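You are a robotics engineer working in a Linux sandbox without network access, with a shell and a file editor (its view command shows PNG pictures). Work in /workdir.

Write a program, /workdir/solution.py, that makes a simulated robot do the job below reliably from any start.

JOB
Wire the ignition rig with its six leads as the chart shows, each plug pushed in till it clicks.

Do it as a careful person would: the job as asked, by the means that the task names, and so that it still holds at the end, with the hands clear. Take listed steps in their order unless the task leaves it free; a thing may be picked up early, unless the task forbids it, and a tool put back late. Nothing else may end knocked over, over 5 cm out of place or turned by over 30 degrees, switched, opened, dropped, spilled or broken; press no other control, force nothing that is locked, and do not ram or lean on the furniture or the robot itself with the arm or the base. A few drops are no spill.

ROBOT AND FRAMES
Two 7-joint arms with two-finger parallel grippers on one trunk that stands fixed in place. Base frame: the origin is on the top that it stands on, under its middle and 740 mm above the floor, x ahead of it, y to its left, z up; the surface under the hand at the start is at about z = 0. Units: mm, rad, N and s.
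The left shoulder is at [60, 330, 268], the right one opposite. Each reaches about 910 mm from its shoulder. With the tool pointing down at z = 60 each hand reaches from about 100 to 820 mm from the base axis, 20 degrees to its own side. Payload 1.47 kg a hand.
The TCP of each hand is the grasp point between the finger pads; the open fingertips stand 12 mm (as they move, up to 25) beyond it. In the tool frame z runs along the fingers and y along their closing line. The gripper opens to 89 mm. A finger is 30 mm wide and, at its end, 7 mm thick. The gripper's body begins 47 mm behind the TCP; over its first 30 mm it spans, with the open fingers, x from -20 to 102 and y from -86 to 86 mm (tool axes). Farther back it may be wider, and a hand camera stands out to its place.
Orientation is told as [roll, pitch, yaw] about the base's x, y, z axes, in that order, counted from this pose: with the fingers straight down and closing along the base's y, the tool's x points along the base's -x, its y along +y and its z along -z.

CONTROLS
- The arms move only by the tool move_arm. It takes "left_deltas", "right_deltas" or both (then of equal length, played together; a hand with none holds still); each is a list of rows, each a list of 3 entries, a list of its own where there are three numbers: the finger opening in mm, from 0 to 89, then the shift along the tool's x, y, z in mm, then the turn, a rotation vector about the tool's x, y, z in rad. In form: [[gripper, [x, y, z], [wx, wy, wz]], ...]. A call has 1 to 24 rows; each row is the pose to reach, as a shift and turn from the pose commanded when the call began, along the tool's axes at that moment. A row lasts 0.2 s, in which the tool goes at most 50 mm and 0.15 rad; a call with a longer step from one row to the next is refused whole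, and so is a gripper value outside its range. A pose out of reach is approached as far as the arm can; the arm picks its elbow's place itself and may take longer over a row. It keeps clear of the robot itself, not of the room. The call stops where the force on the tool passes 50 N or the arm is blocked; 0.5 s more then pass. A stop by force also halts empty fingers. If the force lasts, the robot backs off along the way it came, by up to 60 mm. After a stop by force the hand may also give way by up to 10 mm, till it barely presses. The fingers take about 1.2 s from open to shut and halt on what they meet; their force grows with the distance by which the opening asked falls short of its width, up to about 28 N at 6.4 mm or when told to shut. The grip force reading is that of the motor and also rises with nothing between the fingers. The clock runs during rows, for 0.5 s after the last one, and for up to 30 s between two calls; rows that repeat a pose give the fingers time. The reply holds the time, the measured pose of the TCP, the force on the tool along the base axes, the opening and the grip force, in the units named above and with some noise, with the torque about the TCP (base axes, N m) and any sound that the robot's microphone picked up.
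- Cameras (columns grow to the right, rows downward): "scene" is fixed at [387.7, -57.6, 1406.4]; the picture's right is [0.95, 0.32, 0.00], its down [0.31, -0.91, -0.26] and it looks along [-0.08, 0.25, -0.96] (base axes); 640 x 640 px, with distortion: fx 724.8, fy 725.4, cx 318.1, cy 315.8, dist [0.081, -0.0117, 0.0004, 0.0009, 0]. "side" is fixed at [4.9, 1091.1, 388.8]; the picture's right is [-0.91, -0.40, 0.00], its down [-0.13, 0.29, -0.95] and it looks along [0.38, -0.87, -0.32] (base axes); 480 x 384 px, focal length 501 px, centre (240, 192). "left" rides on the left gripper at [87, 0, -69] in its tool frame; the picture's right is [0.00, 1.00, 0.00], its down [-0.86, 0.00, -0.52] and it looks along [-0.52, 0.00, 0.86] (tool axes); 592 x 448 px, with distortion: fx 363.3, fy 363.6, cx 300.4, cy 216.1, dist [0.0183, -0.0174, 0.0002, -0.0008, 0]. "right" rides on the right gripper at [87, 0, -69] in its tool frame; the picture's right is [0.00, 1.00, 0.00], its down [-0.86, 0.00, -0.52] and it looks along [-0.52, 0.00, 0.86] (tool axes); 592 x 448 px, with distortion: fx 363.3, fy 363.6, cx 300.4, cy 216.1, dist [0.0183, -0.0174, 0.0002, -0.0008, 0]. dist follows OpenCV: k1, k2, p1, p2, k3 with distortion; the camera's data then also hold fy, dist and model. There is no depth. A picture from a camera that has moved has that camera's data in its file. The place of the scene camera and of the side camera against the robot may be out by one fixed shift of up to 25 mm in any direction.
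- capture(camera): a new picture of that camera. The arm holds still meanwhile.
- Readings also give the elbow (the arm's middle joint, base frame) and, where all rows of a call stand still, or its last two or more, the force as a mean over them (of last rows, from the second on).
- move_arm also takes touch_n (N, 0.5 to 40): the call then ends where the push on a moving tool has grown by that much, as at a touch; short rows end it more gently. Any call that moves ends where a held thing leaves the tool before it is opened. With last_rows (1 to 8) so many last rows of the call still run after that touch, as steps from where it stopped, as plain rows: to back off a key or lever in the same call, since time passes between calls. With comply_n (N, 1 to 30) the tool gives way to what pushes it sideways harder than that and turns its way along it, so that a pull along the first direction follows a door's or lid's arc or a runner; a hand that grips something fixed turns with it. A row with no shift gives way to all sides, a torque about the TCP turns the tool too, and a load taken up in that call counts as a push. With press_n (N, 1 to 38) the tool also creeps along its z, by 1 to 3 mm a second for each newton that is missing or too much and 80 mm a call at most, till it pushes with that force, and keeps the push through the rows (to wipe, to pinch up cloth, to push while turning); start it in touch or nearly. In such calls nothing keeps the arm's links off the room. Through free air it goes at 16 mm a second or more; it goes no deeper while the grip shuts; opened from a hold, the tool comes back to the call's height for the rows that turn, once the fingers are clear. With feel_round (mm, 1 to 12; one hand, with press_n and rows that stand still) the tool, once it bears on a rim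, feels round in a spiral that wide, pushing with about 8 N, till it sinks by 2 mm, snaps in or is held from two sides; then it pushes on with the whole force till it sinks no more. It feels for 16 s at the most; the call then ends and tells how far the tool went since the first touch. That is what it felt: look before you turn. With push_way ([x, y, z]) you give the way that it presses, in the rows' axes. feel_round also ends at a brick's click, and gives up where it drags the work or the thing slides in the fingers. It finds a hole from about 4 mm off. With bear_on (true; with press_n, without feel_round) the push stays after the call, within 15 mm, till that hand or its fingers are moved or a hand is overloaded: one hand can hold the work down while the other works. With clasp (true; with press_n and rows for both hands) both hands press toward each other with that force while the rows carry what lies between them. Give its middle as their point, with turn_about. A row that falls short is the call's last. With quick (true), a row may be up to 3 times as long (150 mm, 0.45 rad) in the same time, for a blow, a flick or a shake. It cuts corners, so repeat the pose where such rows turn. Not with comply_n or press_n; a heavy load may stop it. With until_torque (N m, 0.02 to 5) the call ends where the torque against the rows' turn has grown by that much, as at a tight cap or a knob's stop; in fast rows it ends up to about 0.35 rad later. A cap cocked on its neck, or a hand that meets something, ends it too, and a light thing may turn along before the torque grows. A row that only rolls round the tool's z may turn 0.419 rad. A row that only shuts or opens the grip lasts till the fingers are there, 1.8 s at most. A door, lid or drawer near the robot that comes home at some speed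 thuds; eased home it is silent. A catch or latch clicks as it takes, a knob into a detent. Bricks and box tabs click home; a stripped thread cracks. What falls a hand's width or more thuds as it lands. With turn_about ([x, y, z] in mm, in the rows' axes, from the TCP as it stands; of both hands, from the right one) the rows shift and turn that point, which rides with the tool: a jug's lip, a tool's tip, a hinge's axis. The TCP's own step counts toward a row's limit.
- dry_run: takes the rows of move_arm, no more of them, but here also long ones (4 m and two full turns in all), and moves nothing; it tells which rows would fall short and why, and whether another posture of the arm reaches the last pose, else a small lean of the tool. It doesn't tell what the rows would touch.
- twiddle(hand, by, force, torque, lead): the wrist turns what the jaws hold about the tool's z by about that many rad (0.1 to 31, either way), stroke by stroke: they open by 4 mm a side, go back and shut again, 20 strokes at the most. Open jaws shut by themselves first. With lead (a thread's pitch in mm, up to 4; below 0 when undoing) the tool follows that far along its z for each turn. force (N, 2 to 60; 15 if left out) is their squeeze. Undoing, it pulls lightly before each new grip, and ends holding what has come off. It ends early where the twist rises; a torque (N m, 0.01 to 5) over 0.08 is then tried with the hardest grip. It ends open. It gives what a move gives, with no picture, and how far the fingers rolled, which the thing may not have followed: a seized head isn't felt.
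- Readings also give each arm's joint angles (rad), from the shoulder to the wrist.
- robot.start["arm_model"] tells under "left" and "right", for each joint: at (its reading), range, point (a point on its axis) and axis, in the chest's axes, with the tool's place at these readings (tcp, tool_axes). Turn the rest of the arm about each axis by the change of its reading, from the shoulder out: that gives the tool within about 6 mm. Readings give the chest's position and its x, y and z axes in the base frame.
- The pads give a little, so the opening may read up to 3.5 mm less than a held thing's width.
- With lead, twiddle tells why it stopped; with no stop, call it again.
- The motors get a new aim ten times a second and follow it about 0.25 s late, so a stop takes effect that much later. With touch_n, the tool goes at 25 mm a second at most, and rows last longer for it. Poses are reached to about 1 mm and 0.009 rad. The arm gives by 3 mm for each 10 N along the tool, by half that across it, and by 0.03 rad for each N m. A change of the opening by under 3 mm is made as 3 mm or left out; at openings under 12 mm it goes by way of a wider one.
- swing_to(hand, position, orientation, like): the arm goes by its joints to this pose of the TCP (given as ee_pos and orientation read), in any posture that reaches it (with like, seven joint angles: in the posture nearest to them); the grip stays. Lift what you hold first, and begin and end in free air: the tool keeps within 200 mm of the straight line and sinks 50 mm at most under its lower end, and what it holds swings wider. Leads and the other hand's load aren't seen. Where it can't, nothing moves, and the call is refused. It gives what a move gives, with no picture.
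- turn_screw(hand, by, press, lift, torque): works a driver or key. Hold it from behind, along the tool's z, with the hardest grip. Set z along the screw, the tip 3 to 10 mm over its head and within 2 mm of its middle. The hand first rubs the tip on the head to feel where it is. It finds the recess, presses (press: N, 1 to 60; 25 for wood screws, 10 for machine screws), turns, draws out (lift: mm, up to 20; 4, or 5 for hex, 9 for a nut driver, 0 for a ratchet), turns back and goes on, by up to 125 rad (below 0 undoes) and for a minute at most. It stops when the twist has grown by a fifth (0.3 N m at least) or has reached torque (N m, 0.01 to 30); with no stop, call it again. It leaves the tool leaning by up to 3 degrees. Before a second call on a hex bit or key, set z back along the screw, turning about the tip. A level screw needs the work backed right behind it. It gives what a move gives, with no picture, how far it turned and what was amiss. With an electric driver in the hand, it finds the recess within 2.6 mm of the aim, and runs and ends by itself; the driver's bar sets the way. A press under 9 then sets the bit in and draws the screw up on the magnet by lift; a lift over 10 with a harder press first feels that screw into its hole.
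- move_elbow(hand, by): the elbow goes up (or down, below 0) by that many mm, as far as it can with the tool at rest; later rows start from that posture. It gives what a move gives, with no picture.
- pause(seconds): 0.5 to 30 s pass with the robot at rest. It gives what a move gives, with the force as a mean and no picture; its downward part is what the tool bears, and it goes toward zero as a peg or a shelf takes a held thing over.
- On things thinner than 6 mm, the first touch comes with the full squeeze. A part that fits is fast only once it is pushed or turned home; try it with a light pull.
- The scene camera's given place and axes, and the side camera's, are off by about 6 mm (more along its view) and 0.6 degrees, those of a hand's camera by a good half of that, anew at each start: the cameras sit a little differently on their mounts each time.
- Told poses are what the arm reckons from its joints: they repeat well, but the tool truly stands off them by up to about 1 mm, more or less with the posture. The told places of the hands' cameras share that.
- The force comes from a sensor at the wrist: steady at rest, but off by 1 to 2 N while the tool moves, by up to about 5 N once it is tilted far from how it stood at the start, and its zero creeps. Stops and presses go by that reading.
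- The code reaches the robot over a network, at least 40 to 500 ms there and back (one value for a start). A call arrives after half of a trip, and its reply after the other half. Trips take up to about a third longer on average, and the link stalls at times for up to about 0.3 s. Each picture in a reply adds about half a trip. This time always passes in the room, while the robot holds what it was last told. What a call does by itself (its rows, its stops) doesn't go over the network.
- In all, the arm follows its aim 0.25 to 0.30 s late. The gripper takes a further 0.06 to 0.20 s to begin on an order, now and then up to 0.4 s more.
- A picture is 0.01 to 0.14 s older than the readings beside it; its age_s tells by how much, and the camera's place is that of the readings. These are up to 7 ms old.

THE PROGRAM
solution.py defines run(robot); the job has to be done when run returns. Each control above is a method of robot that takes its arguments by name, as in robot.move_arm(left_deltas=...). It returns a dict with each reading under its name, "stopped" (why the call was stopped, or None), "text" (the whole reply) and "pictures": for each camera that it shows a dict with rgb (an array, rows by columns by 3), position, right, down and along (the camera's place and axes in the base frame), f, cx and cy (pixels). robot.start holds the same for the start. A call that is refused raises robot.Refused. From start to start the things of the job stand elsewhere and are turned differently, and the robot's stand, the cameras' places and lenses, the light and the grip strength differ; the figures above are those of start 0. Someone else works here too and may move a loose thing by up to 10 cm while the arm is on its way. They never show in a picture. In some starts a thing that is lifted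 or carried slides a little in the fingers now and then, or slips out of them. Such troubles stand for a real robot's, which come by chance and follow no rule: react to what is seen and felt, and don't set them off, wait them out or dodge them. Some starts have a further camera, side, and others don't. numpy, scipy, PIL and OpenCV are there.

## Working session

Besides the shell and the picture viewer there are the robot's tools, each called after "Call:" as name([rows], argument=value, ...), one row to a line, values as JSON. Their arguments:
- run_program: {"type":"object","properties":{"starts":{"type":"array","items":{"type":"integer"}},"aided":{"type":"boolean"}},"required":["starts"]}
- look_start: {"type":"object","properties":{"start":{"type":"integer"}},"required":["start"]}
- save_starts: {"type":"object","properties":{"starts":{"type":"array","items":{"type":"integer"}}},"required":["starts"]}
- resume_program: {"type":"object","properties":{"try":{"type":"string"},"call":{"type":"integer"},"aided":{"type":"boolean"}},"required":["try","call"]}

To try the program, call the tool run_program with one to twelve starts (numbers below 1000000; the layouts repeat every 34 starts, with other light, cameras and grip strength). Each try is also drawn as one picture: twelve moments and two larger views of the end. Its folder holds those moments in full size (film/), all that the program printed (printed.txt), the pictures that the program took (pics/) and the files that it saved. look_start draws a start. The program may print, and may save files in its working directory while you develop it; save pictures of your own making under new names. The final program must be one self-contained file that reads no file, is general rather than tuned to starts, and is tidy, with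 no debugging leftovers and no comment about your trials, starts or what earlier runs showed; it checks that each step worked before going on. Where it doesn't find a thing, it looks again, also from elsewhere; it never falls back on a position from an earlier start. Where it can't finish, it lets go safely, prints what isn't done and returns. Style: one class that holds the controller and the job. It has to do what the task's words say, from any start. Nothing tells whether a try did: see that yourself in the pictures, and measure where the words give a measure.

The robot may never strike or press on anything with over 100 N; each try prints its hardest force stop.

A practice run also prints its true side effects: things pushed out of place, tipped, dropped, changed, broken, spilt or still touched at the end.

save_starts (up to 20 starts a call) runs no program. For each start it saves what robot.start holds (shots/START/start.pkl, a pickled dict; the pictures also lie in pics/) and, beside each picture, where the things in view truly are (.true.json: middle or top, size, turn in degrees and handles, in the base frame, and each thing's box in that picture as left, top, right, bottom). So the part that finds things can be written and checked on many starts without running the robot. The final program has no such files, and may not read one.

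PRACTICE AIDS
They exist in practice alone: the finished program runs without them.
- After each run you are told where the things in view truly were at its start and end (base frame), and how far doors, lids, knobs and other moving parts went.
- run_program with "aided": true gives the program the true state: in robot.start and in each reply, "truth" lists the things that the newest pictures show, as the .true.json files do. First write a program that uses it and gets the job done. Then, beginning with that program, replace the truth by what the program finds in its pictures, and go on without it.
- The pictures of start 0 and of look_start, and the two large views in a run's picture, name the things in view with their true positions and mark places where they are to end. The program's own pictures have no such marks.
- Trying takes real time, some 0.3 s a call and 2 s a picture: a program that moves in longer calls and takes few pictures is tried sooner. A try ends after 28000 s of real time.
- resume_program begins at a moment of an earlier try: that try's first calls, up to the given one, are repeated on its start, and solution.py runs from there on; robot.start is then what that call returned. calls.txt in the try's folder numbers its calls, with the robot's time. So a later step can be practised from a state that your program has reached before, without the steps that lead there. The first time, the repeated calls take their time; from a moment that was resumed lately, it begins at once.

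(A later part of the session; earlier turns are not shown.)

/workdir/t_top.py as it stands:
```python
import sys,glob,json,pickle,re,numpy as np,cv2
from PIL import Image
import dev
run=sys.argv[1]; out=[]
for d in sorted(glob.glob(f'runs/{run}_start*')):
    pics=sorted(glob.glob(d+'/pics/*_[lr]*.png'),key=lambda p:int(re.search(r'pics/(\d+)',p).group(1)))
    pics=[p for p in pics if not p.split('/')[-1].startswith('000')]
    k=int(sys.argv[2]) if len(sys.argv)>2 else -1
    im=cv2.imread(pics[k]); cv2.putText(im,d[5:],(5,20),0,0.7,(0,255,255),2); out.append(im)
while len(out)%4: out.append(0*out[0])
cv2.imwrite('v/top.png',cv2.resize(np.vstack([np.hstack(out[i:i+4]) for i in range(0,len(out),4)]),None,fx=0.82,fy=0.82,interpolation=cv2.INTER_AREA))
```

```bash
cd /workdir; python t_top.py 028 -8; cat runs/028_start207/printed.txt; tail -150 runs/028_start207/calls.txt | cut -c1-200; ls runs/028_start207/pics | tail -30
```

```text
Not done: the blue lead from switch to SW.
594 1116.0 s capture
595 1137.2 s swing_to
596 1137.4 s capture
597 1139.0 s move_arm
598 1139.1 s capture
599 1140.7 s move_arm
600 1140.8 s capture
601 1146.4 s swing_to
602 1146.6 s capture
603 1148.2 s move_arm
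604 1148.4 s capture
605 1149.9 s move_arm
606 1150.1 s capture
607 1157.6 s move_arm
608 1157.7 s capture
609 1159.4 s move_arm
610 1159.6 s capture
611 1161.3 s move_arm
612 1161.5 s capture
613 1164.7 s move_arm
614 1164.8 s capture
615 1167.2 s move_arm
616 1167.3 s capture
617 1169.1 s move_arm
618 1169.3 s capture
619 1174.5 s swing_to
620 1178.1 s swing_to
621 1178.3 s capture
622 1179.8 s move_arm
623 1180.0 s capture
624 1181.8 s move_arm
625 1182.0 s capture
626 1186.4 s swing_to
627 1186.5 s capture
628 1188.1 s move_arm
629 1188.3 s capture
630 1190.1 s move_arm
631 1190.3 s capture
632 1194.1 s swing_to
633 1209.5 s move_arm
634 1209.7 s capture
635 1211.3 s move_arm
636 1211.5 s capture
637 1213.0 s move_arm
638 1213.2 s capture
639 1220.0 s swing_to
640 1220.2 s capture
641 1221.8 s move_arm
642 1221.9 s capture
643 1223.5 s move_arm
644 1223.7 s capture
645 1233.7 s swing_to
646 1233.8 s capture
647 1235.4 s move_arm
648 1235.5 s capture
649 1237.3 s move_arm
650 1237.5 s capture
651 1241.4 s move_arm
652 1241.6 s capture
653 1243.2 s move_arm
654 1243.4 s capture
655 1244.7 s move_arm
656 1244.9 s capture
657 1247.5 s move_arm
658 1247.7 s capture
659 1249.2 s move_arm
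660 1249.4 s capture
661 1251.2 s move_arm
662 1251.3 s capture
663 1255.9 s swing_to
664 1256.1 s capture
665 1257.8 s move_arm
666 1258.0 s capture
667 1259.8 s move_arm
668 1259.9 s capture
669 1263.6 s swing_to
670 1278.6 s move_arm
671 1278.8 s capture
672 1280.4 s move_arm
673 1280.5 s capture
674 1282.1 s move_arm
675 1282.3 s capture
676 1290.0 s swing_to
677 1290.1 s capture
678 1291.7 s move_arm
679 1291.9 s capture
680 1293.4 s move_arm
681 1293.6 s capture
682 1303.6 s swing_to
683 1303.8 s capture
684 1305.4 s move_arm
685 1305.6 s capture
686 1307.4 s move_arm
687 1307.5 s capture
688 1311.6 s move_arm
689 1311.8 s capture
690 1313.4 s move_arm
691 1313.5 s capture
692 1314.9 s move_arm
693 1315.1 s capture
694 1317.7 s move_arm
695 1317.9 s capture
696 1319.4 s move_arm
697 1319.6 s capture
698 1321.4 s move_arm
699 1321.5 s capture
700 1326.2 s swing_to
701 1326.4 s capture
702 1328.0 s move_arm
703 1328.1 s capture
704 1329.9 s move_arm
705 1330.1 s capture
706 1333.7 s swing_to
707 1349.9 s move_arm
708 1350.0 s capture
709 1351.6 s move_arm
710 1351.8 s capture
711 1353.3 s move_arm
712 1353.5 s capture
713 1360.6 s swing_to
714 1360.7 s capture
715 1362.3 s move_arm
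716 1362.4 s capture
717 1364.0 s move_arm
718 1364.2 s capture
719 1374.0 s swing_to
720 1374.2 s capture
721 1375.8 s move_arm
722 1375.9 s capture
723 1377.7 s move_arm
724 1377.9 s capture
725 1381.8 s move_arm
726 1382.0 s capture
727 1383.6 s move_arm
728 1383.7 s capture
729 1385.1 s move_arm
730 1385.3 s capture
731 1387.9 s move_arm
732 1388.0 s capture
733 1389.6 s move_arm
734 1389.8 s capture
735 1391.6 s move_arm
736 1391.8 s capture
737 1396.3 s swing_to
738 1396.4 s capture
739 1398.0 s move_arm
740 1398.1 s capture
741 1399.9 s move_arm
742 1400.1 s capture
743 1403.6 s swing_to
774_left.json
774_left.png
776_left.json
776_left.png
778_left.json
778_left.png
780_left.json
780_left.png
782_left.json
782_left.png
784_left.json
784_left.png
786_left.json
786_left.png
788_left.json
788_left.png
790_left.json
790_left.png
792_left.json
792_left.png
794_left.json
794_left.png
796_left.json
796_left.png
798_left.json
798_left.png
800_left.json
800_left.png
802_left.json
802_left.png
```

View /workdir/runs/028_start207/film.png

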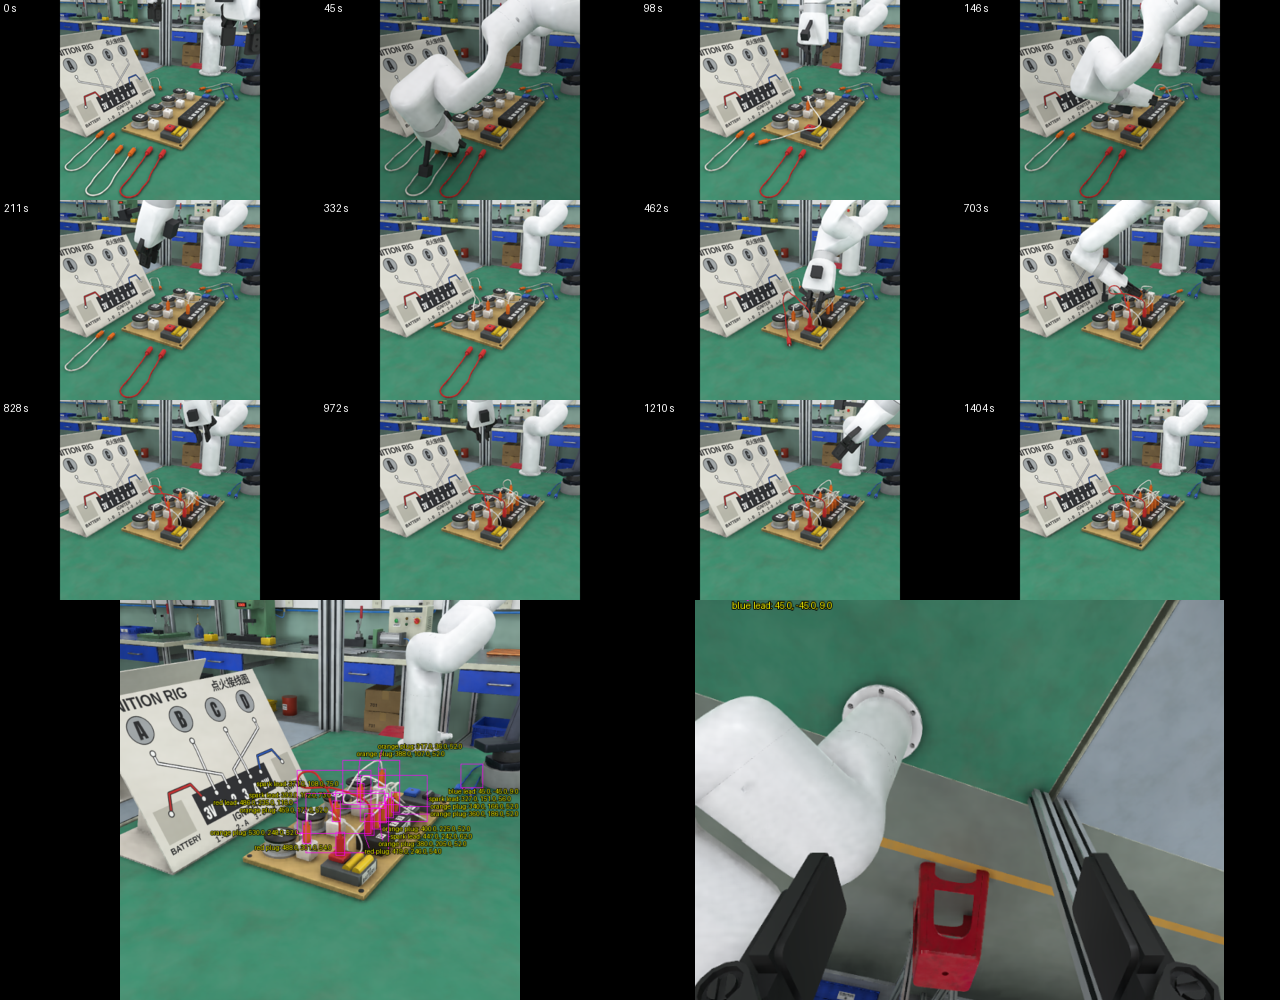

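View /workdir/v/top.png

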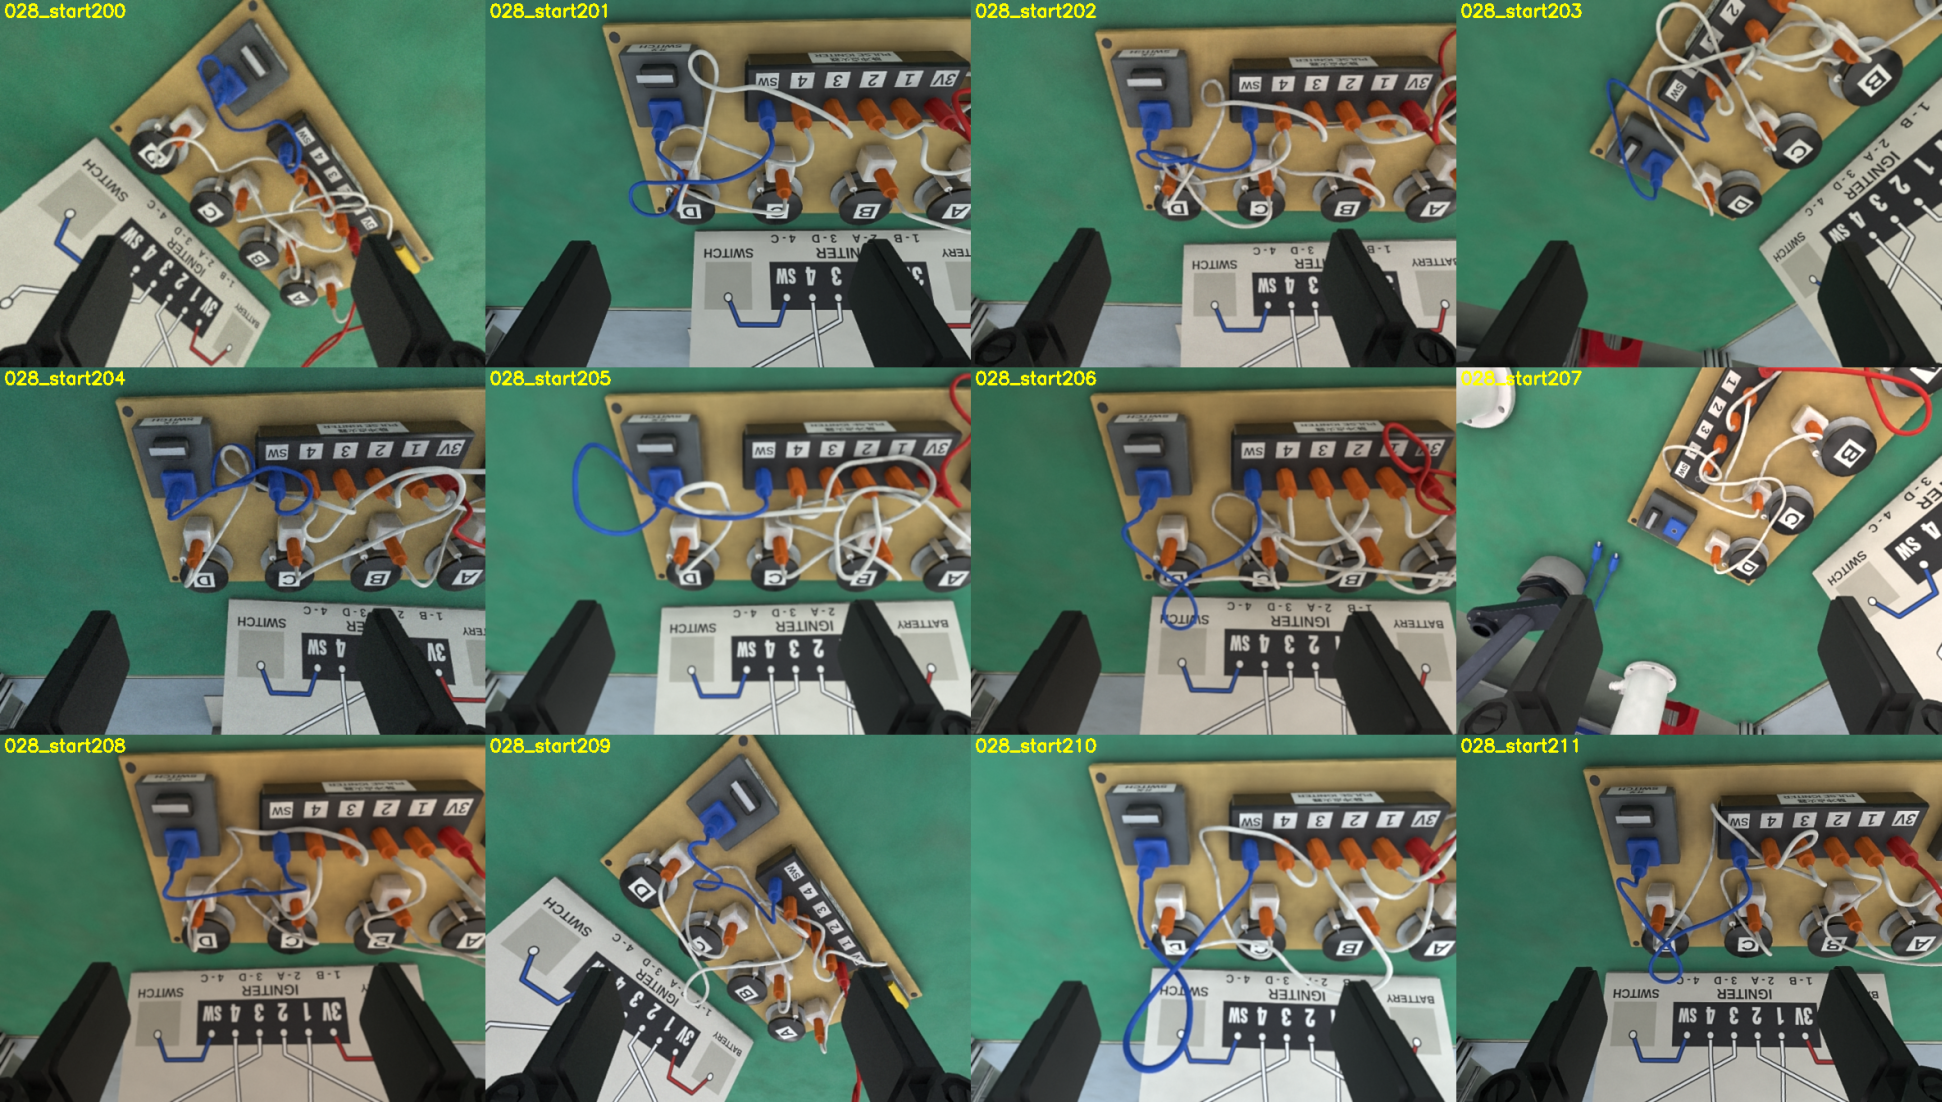

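```bash
cd /workdir; cat shot.py; cat t_top.py; sed -n 440,600p runs/028_start207/calls.txt | awk '{printf "%s:%s:%s  ", $1,$2,$4}'; ls runs/028_start207/ runs/028_start207/film
```

```text
import sys,glob,cv2,numpy as np
run=sys.argv[1]
fs=sorted((f for f in glob.glob(f'/workdir/runs/{run}/pics/*.png') if not f.split('/')[-1].startswith('000')),key=lambda f:int(f.split('/')[-1].split('_')[0]))
ims=[]
for k in sys.argv[2:]:
    im=cv2.imread(fs[int(k)-1]); cv2.putText(im,k+' '+fs[int(k)-1].split('/')[-1],(5,20),0,0.6,(0,255,255),2); ims.append(im)
while len(ims)%3: ims.append(ims[0]*0)
cv2.imwrite('/workdir/v/shot.png',np.vstack([np.hstack(ims[i:i+3]) for i in range(0,len(ims),3)]))
import sys,glob,json,pickle,re,numpy as np,cv2
from PIL import Image
import dev
run=sys.argv[1]; out=[]
for d in sorted(glob.glob(f'runs/{run}_start*')):
    pics=sorted(glob.glob(d+'/pics/*_[lr]*.png'),key=lambda p:int(re.search(r'pics/(\d+)',p).group(1)))
    pics=[p for p in pics if not p.split('/')[-1].startswith('000')]
    k=int(sys.argv[2]) if len(sys.argv)>2 else -1
    im=cv2.imread(pics[k]); cv2.putText(im,d[5:],(5,20),0,0.7,(0,255,255),2); out.append(im)
while len(out)%4: out.append(0*out[0])
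cv2.imwrite('v/top.png',cv2.resize(np.vstack([np.hstack(out[i:i+4]) for i in range(0,len(out),4)]),None,fx=0.82,fy=0.82,interpolation=cv2.INTER_AREA))
440:831.5:swing_to  441:831.6:dry_run  442:831.8:capture  443:834.8:move_arm  444:835.0:capture  445:837.0:move_arm  446:837.2:capture  447:838.2:move_arm  448:840.1:move_arm  449:841.6:move_arm  450:843.0:move_arm  451:845.1:move_arm  452:847.4:move_arm  453:849.7:move_arm  454:851.2:move_arm  455:853.1:move_arm  456:854.6:move_arm  457:855.6:move_arm  458:857.7:move_arm  459:865.7:move_arm  460:867.7:move_arm  461:869.6:move_arm  462:869.8:capture  463:871.4:move_arm  464:871.5:capture  465:873.1:move_arm  466:873.3:capture  467:879.9:move_arm  468:881.2:swing_to  469:884.7:swing_to  470:884.9:dry_run  471:885.0:capture  472:888.0:move_arm  473:888.1:capture  474:890.3:move_arm  475:890.5:capture  476:891.5:move_arm  477:893.4:move_arm  478:894.7:move_arm  479:896.1:move_arm  480:899.0:move_arm  481:901.3:move_arm  482:903.6:move_arm  483:905.1:move_arm  484:905.3:capture  485:909.1:move_arm  486:909.2:capture  487:914.1:move_arm  488:915.5:move_arm  489:916.9:move_arm  490:917.1:capture  491:918.1:move_arm  492:922.0:move_arm  493:923.5:move_arm  494:924.9:move_arm  495:926.4:move_arm  496:927.9:move_arm  497:929.4:move_arm  498:930.3:move_arm  499:931.1:move_arm  500:932.0:move_arm  501:933.1:move_arm  502:935.0:move_arm  503:942.6:move_arm  504:945.0:swing_to  505:946.9:move_arm  506:947.1:capture  507:948.7:move_arm  508:948.8:capture  509:950.6:move_arm  510:950.7:capture  511:971.8:move_arm  512:976.3:move_arm  513:976.4:dry_run  514:976.6:capture  515:979.6:move_arm  516:981.5:move_arm  517:982.4:move_arm  518:984.2:move_arm  519:985.7:move_arm  520:987.2:move_arm  521:988.9:move_arm  522:990.4:move_arm  523:991.9:move_arm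  524:993.0:move_arm  525:994.8:move_arm  526:996.3:move_arm  527:997.6:move_arm  528:999.5:move_arm  529:1007.5:move_arm  530:1011.2:move_arm  531:1013.6:move_arm  532:1013.7:capture  533:1015.3:move_arm  534:1015.5:capture  535:1017.0:move_arm  536:1017.2:capture  537:1024.3:swing_to  538:1025.9:swing_to  539:1030.9:swing_to  540:1031.1:capture  541:1032.6:move_arm  542:1032.8:capture  543:1034.4:move_arm  544:1034.5:capture  545:1037.0:move_arm  546:1039.4:swing_to  547:1041.4:swing_to  548:1041.5:dry_run  549:1041.7:capture  550:1044.7:move_arm  551:1044.8:capture  552:1046.9:move_arm  553:1047.0:capture  554:1048.1:move_arm  555:1050.0:move_arm  556:1051.4:move_arm  557:1052.9:move_arm  558:1055.8:move_arm  559:1058.1:move_arm  560:1060.4:move_arm  561:1061.9:move_arm  562:1062.0:capture  563:1066.1:move_arm  564:1066.3:capture  565:1071.0:move_arm  566:1072.4:move_arm  567:1074.0:move_arm  568:1074.2:capture  569:1075.2:move_arm  570:1078.6:move_arm  571:1080.1:move_arm  572:1081.6:move_arm  573:1083.1:move_arm  574:1084.6:move_arm  575:1086.0:move_arm  576:1087.5:move_arm  577:1089.1:move_arm  578:1090.5:move_arm  579:1092.0:move_arm  580:1093.6:move_arm  581:1095.1:move_arm  582:1096.5:move_arm  583:1097.4:move_arm  584:1098.3:move_arm  585:1099.6:move_arm  586:1101.5:move_arm  587:1108.4:move_arm  588:1110.4:swing_to  589:1112.2:move_arm  590:1112.4:capture  591:1114.1:move_arm  592:1114.2:capture  593:1115.8:move_arm  594:1116.0:capture  595:1137.2:swing_to  596:1137.4:capture  597:1139.0:move_arm  598:1139.1:capture  599:1140.7:move_arm  600:1140.8:capture  runs/028_start207/:
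calls.txt
film
film.png
pics
printed.txt
solution.py

runs/028_start207/film:
00_0s.png
01_45s.png
02_98s.png
03_146s.png
04_211s.png
05_332s.png
06_462s.png
07_703s.png
08_828s.png
09_972s.png
10_1210s.png
11_1404s.png
```

```bash
cd /workdir; python - <<'E'
import glob,cv2,numpy as np,json
d='runs/028_start207/pics/'
fs=sorted(glob.glob(d+'*.png'),key=lambda f:int(f.split('/')[-1].split('_')[0]))
print(len(fs))
out=[]
for f in fs:
    im=cv2.imread(f).astype(int)
    b=((im[...,0]-im[...,2]>70)&(im[...,0]-im[...,1]>45)).sum()
    out.append((f.split('/')[-1][:-4],int(b)))
print(out)
E
```

```text
206
[('000_scene', 10461), ('000_left', 0), ('000_right', 279), ('000_side', 1413), ('004_left', 1035), ('006_left', 1564), ('008_left', 1078), ('011_left', 211), ('013_left', 822), ('015_left', 1318), ('018_left', 0), ('020_left', 0), ('022_left', 0), ('027_left', 2064), ('030_left', 1853), ('032_left', 1144), ('044_left', 0), ('046_left', 0), ('051_left', 0), ('076_left', 180), ('078_left', 208), ('080_left', 0), ('087_left', 0), ('089_left', 0), ('091_left', 0), ('102_left', 1716), ('105_left', 1516), ('109_left', 1930), ('133_left', 0), ('135_left', 0), ('138_left', 308), ('143_left', 1846), ('145_left', 1436), ('147_left', 964), ('158_left', 1739), ('160_left', 1094), ('165_left', 1115), ('185_left', 0), ('187_left', 0), ('189_left', 47), ('191_left', 0), ('194_left', 0), ('196_left', 0), ('198_left', 0), ('200_left', 0), ('202_left', 0), ('204_left', 0), ('207_left', 0), ('209_left', 49), ('215_left', 0), ('217_left', 0), ('219_left', 0), ('229_left', 0), ('231_left', 0), ('235_left', 0), ('254_left', 448), ('256_left', 878), ('258_left', 868), ('262_left', 0), ('265_left', 0), ('267_left', 0), ('276_left', 202), ('279_left', 109), ('283_left', 165), ('302_left', 0), ('304_left',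 0), ('306_left', 0), ('312_left', 0), ('314_left', 0), ('316_left', 0), ('333_left', 0), ('335_left', 0), ('337_left', 0), ('342_left', 0), ('344_left', 0), ('346_left', 0), ('355_left', 3063), ('357_left', 2708), ('362_left', 2581), ('379_left', 0), ('382_left', 0), ('384_left', 0), ('386_left', 2978), ('388_left', 3623), ('390_left', 2371), ('396_left', 6953), ('398_left', 5011), ('400_left', 1487), ('411_left', 6366), ('413_left', 6152), ('417_left', 3738), ('435_left', 2177), ('437_left', 2806), ('439_left', 2394), ('444_left', 3533), ('446_left', 6024), ('448_left', 8436), ('457_left', 99), ('459_left', 98), ('463_left', 61), ('483_left', 1951), ('485_left', 2313), ('487_left', 1990), ('493_left', 744), ('495_left', 0), ('497_left', 0), ('513_left', 2347), ('515_left', 1827), ('518_left', 1868), ('523_left', 5331), ('525_left', 5383), ('527_left', 3100), ('536_left', 4070), ('538_left', 2439), ('542_left', 4342), ('559_left', 2900), ('561_left', 2219), ('563_left', 2135), ('568_left', 90), ('586_left', 2474), ('588_left', 2791), ('590_left', 1902), ('595_right', 1069), ('597_right', 1557), ('599_right', 1389), ('604_right', 0), ('606_right', 0), ('608_right', 0), ('617_right', 3578), ('619_right', 2495), ('623_right', 1631), ('646_right', 1451), ('648_right', 1349), ('650_right', 1332), ('653_right', 338), ('655_right', 577), ('657_right', 937), ('659_right', 1998), ('661_right', 1320), ('663_right', 1796), ('665_right', 966), ('667_right', 93), ('669_right', 890), ('671_right', 3037), ('673_right', 3035), ('675_right', 1758), ('678_left', 1148), ('680_left', 912), ('682_left', 807), ('684_left', 1008), ('686_left', 1713), ('688_left', 1118), ('692_left', 862), ('694_left', 587), ('696_left', 725), ('698_left', 2166), ('700_left', 2866), ('702_left', 1982), ('704_left',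 958), ('706_left', 1427), ('708_left', 219), ('710_left', 1631), ('712_left', 1445), ('714_left', 2445), ('716_left', 1050), ('718_left', 1016), ('720_left', 871), ('722_left', 986), ('724_left', 1772), ('726_left', 1123), ('730_left', 827), ('732_left', 563), ('734_left', 707), ('736_left', 2237), ('738_left', 2869), ('740_left', 1832), ('742_left', 901), ('744_left', 1401), ('746_left', 219), ('748_left', 1686), ('750_left', 1454), ('752_left', 2362), ('754_left', 1107), ('756_left', 844), ('758_left', 806), ('760_left', 973), ('762_left', 1783), ('764_left', 1140), ('768_left', 862), ('770_left', 588), ('772_left', 701), ('774_left', 2160), ('776_left', 2883), ('778_left', 1875), ('780_left', 908), ('782_left', 1360), ('784_left', 238), ('786_left', 1715), ('788_left', 1440), ('790_left', 2354), ('792_left', 1083), ('794_left', 845), ('796_left', 698), ('798_left', 997), ('800_left', 1737), ('802_left', 1133)]
```

```bash
cd /workdir; cat src/p7_plan.py
```

```text
    # ------------------------------------------------------------ planning

    def solids(self, without=None):
        """The rig and the plugs as points, with a radius for each."""
        def slab(x0, x1, y0, y1, z, step=6):
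            xs, ys = (np.linspace(a, b, int((b - a) / step) + 2) for a, b in ((x0, x1), (y0, y1)))
            return np.array(list(itertools.product(xs, ys, [z])))

        x, y = BOARD
        rim = slab(-x, x, -y, y, BOARD_Z, 5)
        parts = [slab(-x, x, -y, y, BOARD_Z, 14), rim[(abs(rim[:, :2]) == BOARD).any(1)],
                 slab(-89, -39, -86, 86, MOUTH_Z)]
        for y in (-150, 150):
            parts += [slab(-100, -66, y - 32, y + 32, 52), slab(-66, -24, y - 32, y + 32, MOUTH_Z)]
        for post in CHART_POSTS:
            x, y = SOCKETS[post]
            cylinder = slab(CYLINDER_X - 35, CYLINDER_X + 35, y - 35, y + 35, CYLINDER_Z + 1)
            parts += [slab(x - 13, x + 13, y - 13, y + 13, MOUTH_Z),
                      cylinder[np.hypot(cylinder[:, 0] - CYLINDER_X, cylinder[:, 1] - y) < 35]]
        points = [self.from_rig(np.concatenate(parts))]
        radii = [np.zeros(len(points[0]))]
        for plug in self.loose + list(self.seated.values()):
            if plug is not without:
                points.append(plug.front + np.array([8, -3, -9, -15, -21, -26, -34, -42])[:, None] * plug.axis)
                radii.append([2, 7, 7, 7, 7, 7, 4, 2])
        return np.concatenate(points), np.concatenate(radii)

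    def hand_gaps(self, positions, tools, opening, points):
        """The distance of each of the hand's boxes from each point, for an array of poses."""
        local = np.float32((points - positions[..., None, :]) @ tools)
        x, y, z = local[..., 0], abs(local[..., 1]), local[..., 2]
        return np.stack([np.sqrt(np.maximum(np.maximum(x0 - x, x - x1), 0) ** 2
                                 + np.maximum(y - half - widens * opening / 2, 0) ** 2
                                 + np.maximum(np.maximum(z0 - z, z - z1), 0) ** 2)
                         for x0, x1, half, z0, z1, widens, _ in HAND_BOXES.tolist()], -1)

    def tightness(self, positions, tools, opening, solids, cords):
        """What it costs to have the hand at some poses, one after another; inf where it would hit something."""
        points, radii = solids
        near = np.linalg.norm(points - positions.reshape(-1, 3).mean(0), axis=1) < 260
        gaps = (self.hand_gaps(positions, tools, opening, points[near]) - radii[near, None]).min(-2, initial=99)
        x0, x1, half, z0, z1, widens, wanted = HAND_BOXES.T
        rise_x, rise_y, rise_z = np.moveaxis(tools[..., 2, :, None], -2, 0)
        floor = (positions[..., 2:] + np.minimum(x0 * rise_x, x1 * rise_x) + np.minimum(z0 * rise_z, z1 * rise_z)
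                 - (half + widens * opening / 2) * abs(rise_y))
        ease = (np.minimum(gaps, floor) / wanted).min(-2)
        cost = np.where(ease.min(-1) < 1, np.inf, 0.6 * (np.clip((4 - ease) / 3, 0, 1) ** 2).sum(-1))
        if len(cords):
            brushed = np.clip(1 - self.hand_gaps(positions, tools, opening, cords) / 10, 0, 1).max(-3)
            cost += 1.5 * np.log1p(0.08 * brushed.max(-1).sum(-1) + 0.2 * brushed[..., :2].max(-1).sum(-1))
        for position, tool in self.failures:
            alike = (np.linalg.norm(positions - position, axis=-1) < 20) & ((tools * tool).sum((-1, -2)) > 2.9)
            cost += 1.2 * alike.any(-1)
        return cost

    def cord_points(self, plug, own):
        """The points of the known cords; of this plug's own, if wanted, those away from the plug."""
        points = [np.zeros((0, 3))]
        for cord in self.cords:
            if not self.holds(cord.ends, plug):
                points.append(cord.points)
            elif own:
                points.append(cord.points[8:] if cord.ends[0] is plug else cord.points[:-8])
        return np.concatenate(points)

    def hold_on(self, plug, slant, top, back=None):
        """A way to hold a plug. The hand leans to the side top, with the fingers at the angle slant to the
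        plug and with its camera on top if that is positive; their ends begin back behind the plug's front.

        Its frame has the plug's axis and that side as its first columns;
        tool and tcp are the hand's axes and place in that frame."""
        top = self.unit(top - (top @ plug.axis) * plug.axis)
        sine, cosine, sign = np.sin(abs(slant)), np.cos(slant), np.sign(slant)
        x, z = sign * np.array([sine, cosine, 0]), np.array([cosine, -sine, 0])
        tool = np.column_stack([x, np.cross(z, x), z])
        back = back or max(21.5, 2 * FINGER_HALF * sine + 3.0)
        corners = plug.front - back * plug.axis + np.outer([0, 2 * FINGER_HALF], sine * plug.axis + cosine * top)
        ground = BOARD_Z * (abs(self.to_rig(corners)[:, :2]) < np.add(BOARD, 5)).all(1)
        depth = np.clip((corners[:, 2] - ground).min() - 0.9, 4.5, 7.5)
        return Item(slant=slant, back=back, on_cord=back > BOOT_END, front=plug.front, tool=tool,
                    frame=np.column_stack([plug.axis, top, np.cross(plug.axis, top)]),
                    tcp=np.array([-back, -depth, 0]) - tool @ [-sign * FINGER_HALF, 0, FINGER_END])

    @staticmethod
    def hand_at(hold, front, frame):
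        """The hand's pose when the plug that it holds has this one."""
        return front + frame @ hold.tcp, frame @ hold.tool

    def approach(self, hold, distances):
        """The hand's poses at these distances before it takes the plug."""
        position, tool = self.hand_at(hold, hold.front, hold.frame)
        way = self.unit(1.5 * UP - tool[:, 2])
        return position + np.multiply.outer(distances, way), np.broadcast_to(tool, np.shape(distances) + (3, 3))

    def tipped(self, frame, goal, twists, shares):
        """A plug's frame on its way to pointing down into a socket, or to lying level at another goal,
        while it turns by twists about the vertical."""
        if goal.socket:
            tipping = self.unit(np.cross(frame[:, 0], -UP)) * np.arccos(np.clip(-frame[2, 0], -1, 1))
        else:
            side = self.unit(frame[:, 2] * [1, 1, 0])
            tipping = Rotation.from_matrix(np.column_stack([np.cross(UP, side), UP, side]) @ frame.T).as_rotvec()
        turning = self.turn(np.multiply.outer(np.multiply.outer(twists, shares), UP))
        return turning @ self.turn(np.multiply.outer(shares, tipping)) @ frame

    def goal_for(self, plug, socket, front=None):
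        """Where a plug is to go, and how high it is carried there."""
        front, cords = self.mouth(socket) if socket else front, self.cord_points(plug, False)
        ends = np.array([plug.front, front + 0.1]) * [1, 1, 0]
        crossed = cords[self.rod_gap(cords * [1, 1, 0], *ends, 50) < 0, 2].max(initial=0)
        over_rig = self.box_gap(self.to_rig(np.linspace(*ends, 20))[:, :2], -np.array(BOARD), BOARD).min() < 10
        height = np.clip(crossed + 25, 110 if over_rig else 50, HIGHEST_CARRY)
        return Item(socket=socket, front=front, height=height, detour=[], spot=None)

    def carry(self, hold, goal, twists, count):
        """The hand's poses from over the plug's place to over the goal. Held by its cord, it is that place
        of the cord which goes straight."""
        shares = np.linspace(0, 1, count + 1)
        corners = np.array([np.r_[hold.front[:2], max(goal.height, hold.front[2] + 30)], *goal.detour,
                            np.r_[goal.front[:2], goal.height]])
        fronts = np.stack([np.interp(shares, np.linspace(0, 1, len(corners)), part) for part in corners.T], -1)
        frames = self.tipped(hold.frame, goal, twists, shares)
        arms = hold.on_cord * hold.back * frames[..., 0]
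        chords = arms[..., :1, :] + shares[:, None] * (arms[..., -1:, :] - arms[..., :1, :])
        return self.hand_at(hold, fronts + arms - chords, frames)

    def visit(self, hold, goal, twists):
        """The hand's poses down to the goal and, having let go, away from it."""
        position, tool = self.hand_at(hold, goal.front, self.tipped(hold.frame, goal, twists, np.ones(1)))
        rises, backs = np.array([[50, 25, 0, 0, 0, 40, 90], [0, 0, 0, 15, 30, 30, 30]])[..., None]
        return position + rises * UP - backs * tool[..., 2], np.repeat(tool, len(rises), -3)

    def holds_on(self, plug, slants, backs=(None,), stand_in=None):
        """The holds on a plug (or on a stand-in for it) that leave the hand room, each with its cost."""
        solids, cords, holds = self.solids(plug), self.cord_points(plug, stand_in is None), []
        plug = stand_in or plug
        side, top = self.across(plug.axis)
        rolls = [0.0] if self.middle(plug)[2] < 10 else np.radians(np.arange(-180, 180, 22.5))
        for (slant, dislike), roll in itertools.product(slants.items(), rolls):
            for rank, (back, opening) in enumerate(itertools.product(backs, (TAKE_OPEN, LEAVE_OPEN))):
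                hold = self.hold_on(plug, np.radians(slant), np.cos(roll) * top + np.sin(roll) * side, back)
                positions, tools = self.approach(hold, np.array([0, 12, 30, 60]))
                if tools[0, 2, 2] > -0.4:
                    break
                hold.opening, hold.cost = opening, dislike + 0.3 * rank + abs(tools[0, 2, 1])
                hold.cost += self.tightness(positions, tools, opening, solids, cords)
                if np.isfinite(hold.cost):
                    holds.append(hold)
                    break
        return sorted(holds, key=lambda hold: hold.cost)[:10]

    def cord_holds(self, plug):
        """Holds on a plug's cord, as if that ran on straight to the plug."""
        holds = []
        for index in (5, 9, 13, 17, 21):
            point, behind = plug.tail[index], BOOT_END + index * CORD_STEP
            axis = self.unit((plug.tail[index - 2] - plug.tail[index + 2]) * [1, 1, 0])
            for rise in (0, 3, 6):
                stand_in = Item(front=np.r_[point[:2], max(point[2] + rise, PLUG_RADIUS)] + behind * axis, axis=axis)
                slants = dict.fromkeys((90, -90), (index + rise) / 10)
                found = self.holds_on(plug, slants, [behind + FINGER_HALF], stand_in)[:4]
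                holds += found
                if found:
                    break
        return sorted(holds, key=lambda hold: hold.cost)

    def twist_costs(self, hold, plug, goal):
        """The turns about the vertical that bring the hand to the goal with room to spare, and their costs."""
        twists = np.radians(np.arange(-180, 180, 10))
        if not goal.socket:
            level = self.tipped(hold.frame, goal, 0.0, 1.0)[:, 0]
            twists = np.arctan2(np.cross(level, goal.axis)[2], level @ goal.axis) + np.array([-0.5, 0, 0.5])
        cost = self.tightness(*(part[:, :5] for part in self.visit(hold, goal, twists)), LEAVE_OPEN,
                              self.solids(plug), self.cord_points(plug, False))
        cost += 0 if goal.socket else np.array([0.5, 0, 0.5])
        twists, cost = np.r_[twists, twists - np.copysign(2 * np.pi, twists)], np.r_[cost, cost]
        cost += 0.12 * twists ** 2
        good = np.isfinite(cost) & (abs(twists) < 4.2)
        return twists[good], cost[good]

    def strain(self, hand, q, hold, goal, twists):
        """What it costs the arm to do the whole move from these postures before the plug; inf if it can't.
        A wrist that is nearly straight costs much, since the arm's own choice of posture is unsure there."""
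        down = self.approach(hold, np.tile([60, 30, 0, 40], (len(q), 1)))
        parts = zip(down, self.carry(hold, goal, twists, 16), self.visit(hold, goal, twists))
        q, room, gap = self.rehearse(hand, q, *(np.concatenate(part, 1) for part in parts), TAKE_OPEN,
                                     other=self.parked[HANDS[hand == "left"]])
        cost = 4 * np.maximum(0.3 - room, 0) + np.maximum(35 - gap, 0) / 20
        cost += 6 * np.maximum(0.45 - abs(q[..., 5]).min(-1), 0)
        return np.where((room > 0.05) & (gap > 3), cost, np.inf)

    def plans(self, plug, goal, holds, ceiling=9.0, spread=1.2):
        """Ways to take a plug to a goal by one of these holds that cost about as little as the best."""
        plans = []
        for hold in holds:
            if hold.cost > ceiling:
                break
            twists, costs = self.twist_costs(hold, plug, goal)
            for hand in HANDS:
                cost = hold.cost + costs + 0.4 * (hand != self.active)
                if not (cost < ceiling).any():
                    continue
                starts = self.postures(hand, *self.approach(hold, np.array([100])))[0]
                starts = starts[self.clearance(hand, starts, TAKE_OPEN, other=self.parked[HANDS[hand == "left"]]) > 15]
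                if not len(starts):
                    continue
                start, turn = np.array(list(itertools.product(range(len(starts)), np.flatnonzero(cost < ceiling)))).T
                q, twist = starts[start], twists[turn]
                cost = cost[turn] + self.strain(hand, q, hold, goal, twist) + 0.2 * abs(q[:, 2])
                order = np.argsort(cost)
                kinds = np.c_[np.round(twist / 0.6), np.round(q[:, 6] / 3)][order]
                plans += [Item(hand=hand, plug=plug, goal=goal, hold=hold, q=q[i], twist=twist[i], cost=cost[i])
                          for i in order[np.unique(kinds, axis=0, return_index=True)[1]] if cost[i] < ceiling]
                ceiling = min([ceiling] + [plan.cost + spread for plan in plans])
        return plans

    def seat(self, plug, socket):
        """A plug as it will stand in a socket."""
        return Item(colour=plug.colour, front=self.mouth(socket), axis=-UP, tail=plug.tail)

    def crossing(self, plug, points):
        """The place where the cord of another loose lead crosses these points of a plug's lead, or None."""
        others = [other for other in self.loose if other is not plug and other is not self.fellow(plug)]
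        cords = [cord.points for cord in self.cords if any(self.holds(others, end) for end in cord.ends)]
        cords = np.concatenate(cords + [other.tail for other in others] + [np.zeros((0, 3))])
        crossed = points[np.linalg.norm(points[:, None, :2] - cords[:, :2], axis=-1).min(1, initial=99) < 4.5]
        return crossed.mean(0) if len(crossed) else None

    def plug_in_plans(self, plug, socket, **limits):
        """Ways to take a plug to a socket. A loose lead that lies crossed with another is hoisted on the way."""
        plans = self.plans(plug, self.goal_for(plug, socket), self.holds_on(plug, SLANTS), **limits)
        fellow, hook = self.fellow(plug), None
        if plans and self.holds(self.loose, fellow):
            hook = self.crossing(plug, next(cord.points for cord in self.cords if self.holds(cord.ends, plug)))
        if hook is None:
            return plans
        for plan in plans:
            plan.cost += 2.5
        return self.hoist_plans(plug, socket, fellow, hook) or plans

    def spots(self, plug, socket):
        """Free places on the table for a socket's plug, well apart and the handiest first.

        Each is within the cord's reach and has the heading that the cord's spring gives the plug there."""
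        fellow = self.seated.get(self.circuit[socket]) or self.fellow(plug)
        tied = self.holds(self.seated.values(), fellow)
        anchor = fellow.front - BOOT_END * fellow.axis if fellow else plug.tail[-1]
        boots = self.from_rig(list(itertools.product(range(-250, 176, 25), range(-425, 426, 25), [0])))
        boots[:, 2] = PLUG_RADIUS
        reach = (boots - anchor) * [1, 1, 0]
        length = np.linalg.norm(reach, axis=1)
        bend = np.full(len(boots), 0.35) if tied else np.clip(1.35 - length / 250, 0.2, 1.2)
        side = np.sign(np.cross(plug.front - anchor, plug.axis)[2])
        axes = self.heading(np.arctan2(reach[:, 1], reach[:, 0]) + side * bend)
        fronts = boots + BOOT_END * axes
        bodies = fronts[:, None] + np.array([10, -15, -40])[:, None] * axes[:, None]
        board = self.box_gap(self.to_rig(bodies)[..., :2], -np.array(BOARD), BOARD).min(1)
        away = np.linalg.norm(fronts - plug.front, axis=1)
        shoulders = np.array([model.points[0][:2] for model in self.models.values()])
        room = np.minimum(self.room_gap(bodies).min(1) - 80,
                          np.linalg.norm(fronts[:, None, :2] - shoulders, axis=-1).min(1) - 230)
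        free = (board > 25) & (room > 0) & (length < (250 if tied else 330)) & (away > 30)
        for other in self.loose:
            free &= (other is plug) | (np.linalg.norm(bodies - self.middle(other), axis=-1).min(1) > 42)
        cost = (away / 200 + 0.2 * (1 - axes @ plug.axis) + np.maximum(60 - room, 0) / 70
                + np.maximum(190 - length, 0) / 80 + np.maximum(90 - board, 0) / 60)
        cost += np.linalg.norm(bodies[:, :, None] - self.cord_points(plug, False), axis=-1).min((1, 2), initial=99) < 25
        for place in self.spent[socket]:
            cost += 0.8 + 1.5 * (np.linalg.norm(fronts - place, axis=1) < 45)
        spots = []
        for i in np.argsort(cost):
            if free[i] and all(np.linalg.norm(fronts[i] - spot.front) > 45 for spot in spots):
                spots.append(Item(front=fronts[i], axis=axes[i], cost=cost[i]))
        return spots

    def shift_plans(self, plug, socket, holds):
        """Ways to lay a plug elsewhere by one of these holds, so that it can be taken to its socket from there."""
        plans, loose, cords, best = [], self.loose, self.cords, 12.0 + 0.8 * len(self.spent[socket])
        for rank, spot in enumerate(self.spots(plug, socket) if holds else ()):
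            if plans and rank > 15:
                break
            goal = self.goal_for(plug, None, spot.front + 2 * UP)
            goal.axis, goal.spot = spot.axis, spot.front
            ways = self.plans(plug, goal, holds, ceiling=best - spot.cost, spread=0.6)
            if not ways:
                continue
            self.loose = [other for other in loose if other is not plug]
            self.cords = [cord for cord in cords if not self.holds(cord.ends, plug)]
            onward = self.plug_in_plans(spot, socket, ceiling=best - spot.cost, spread=0)
            self.loose, self.cords = loose, cords
            for way in ways if onward else ():
                way.cost += spot.cost + min(plan.cost for plan in onward)
                plans.append(way)
                best = min(best, way.cost)
        return plans

    def hoist_plans(self, plug, socket, fellow, hook):
        """Ways to take a plug to a socket by way of a place high over the hook, or as near to it as the arm
        gets. So its lead is drawn out of what it lies in and hangs down; the fellow plug is set down in the open."""
        seated, holds, plans = self.seated, self.holds_on(plug, SLANTS), []
        self.seated = {socket: self.seat(plug, socket), **seated}
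        spots = self.spots(fellow, self.circuit[socket])
        self.seated = seated
        for short, spot in itertools.product((0, 0.5, 1), spots[:3]):
            first, second = (hook + short * (plug.front - hook)) * [1, 1, 0], spot.front * [1, 1, 0]
            extra = spot.cost - spots[0].cost + short
            ceiling = min([plan.cost for plan in plans] + [9.0]) - extra
            if ceiling < 0 or self.room_gap(np.linspace(first, second, 8)[2:] + 150 * UP).min() < 30:
                continue
            goal = self.goal_for(plug, socket)
            goal.detour = [first + HOIST_HEIGHT * UP, second + HOIST_HEIGHT * UP, second + LANDING_HEIGHT * UP]
            goal.spot = spot.front
            for plan in self.plans(plug, goal, holds, ceiling):
                plan.cost += extra
                plans.append(plan)
        return plans

    def drag_plans(self, plugs, socket):
        """Ways to bring a socket's plug into the open by its lead: the end that is plugged in already
        comes out, is hoisted and goes in again."""
        partner = self.seated.get(self.circuit[socket])
        if partner is None:
            return []
        plug = (plugs or [partner])[0]
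        plans = self.hoist_plans(partner, self.circuit[socket], plug, plug.front)
        for plan in plans:
            plan.cost += 6 + len(self.spent[socket])
        return plans

    def choices(self, plugs, socket, stuck):
        """Sets of plans to be tried in turn: easy ones that plug one of these plugs in, then hard ones
        and ones that lay it better first, and last ones that move it by its cord or its lead's other end.
        That end comes first if the work is stuck or another lead lies across the plug."""
        lengths = np.arange(-75, 1, 4)[:, None]
        covered = any(self.crossing(plug, plug.front + lengths * plug.axis) is not None for plug in plugs)
        if stuck or (covered and not self.spent[socket]):
            yield self.drag_plans(plugs, socket)
        direct = [plan for plug in plugs for plan in self.plug_in_plans(plug, socket)]
        yield [plan for plan in direct if plan.cost < 3]
        yield [plan for plan in direct if plan.cost >= 3] + [
            plan for plug in plugs
            for plan in self.shift_plans(plug, socket, self.holds_on(plug, SHIFT_SLANTS, (None, 22, 14)))]
        yield self.drag_plans(plugs, socket) + [
            plan for plug in plugs for plan in self.shift_plans(plug, socket, self.cord_holds(plug))]
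```

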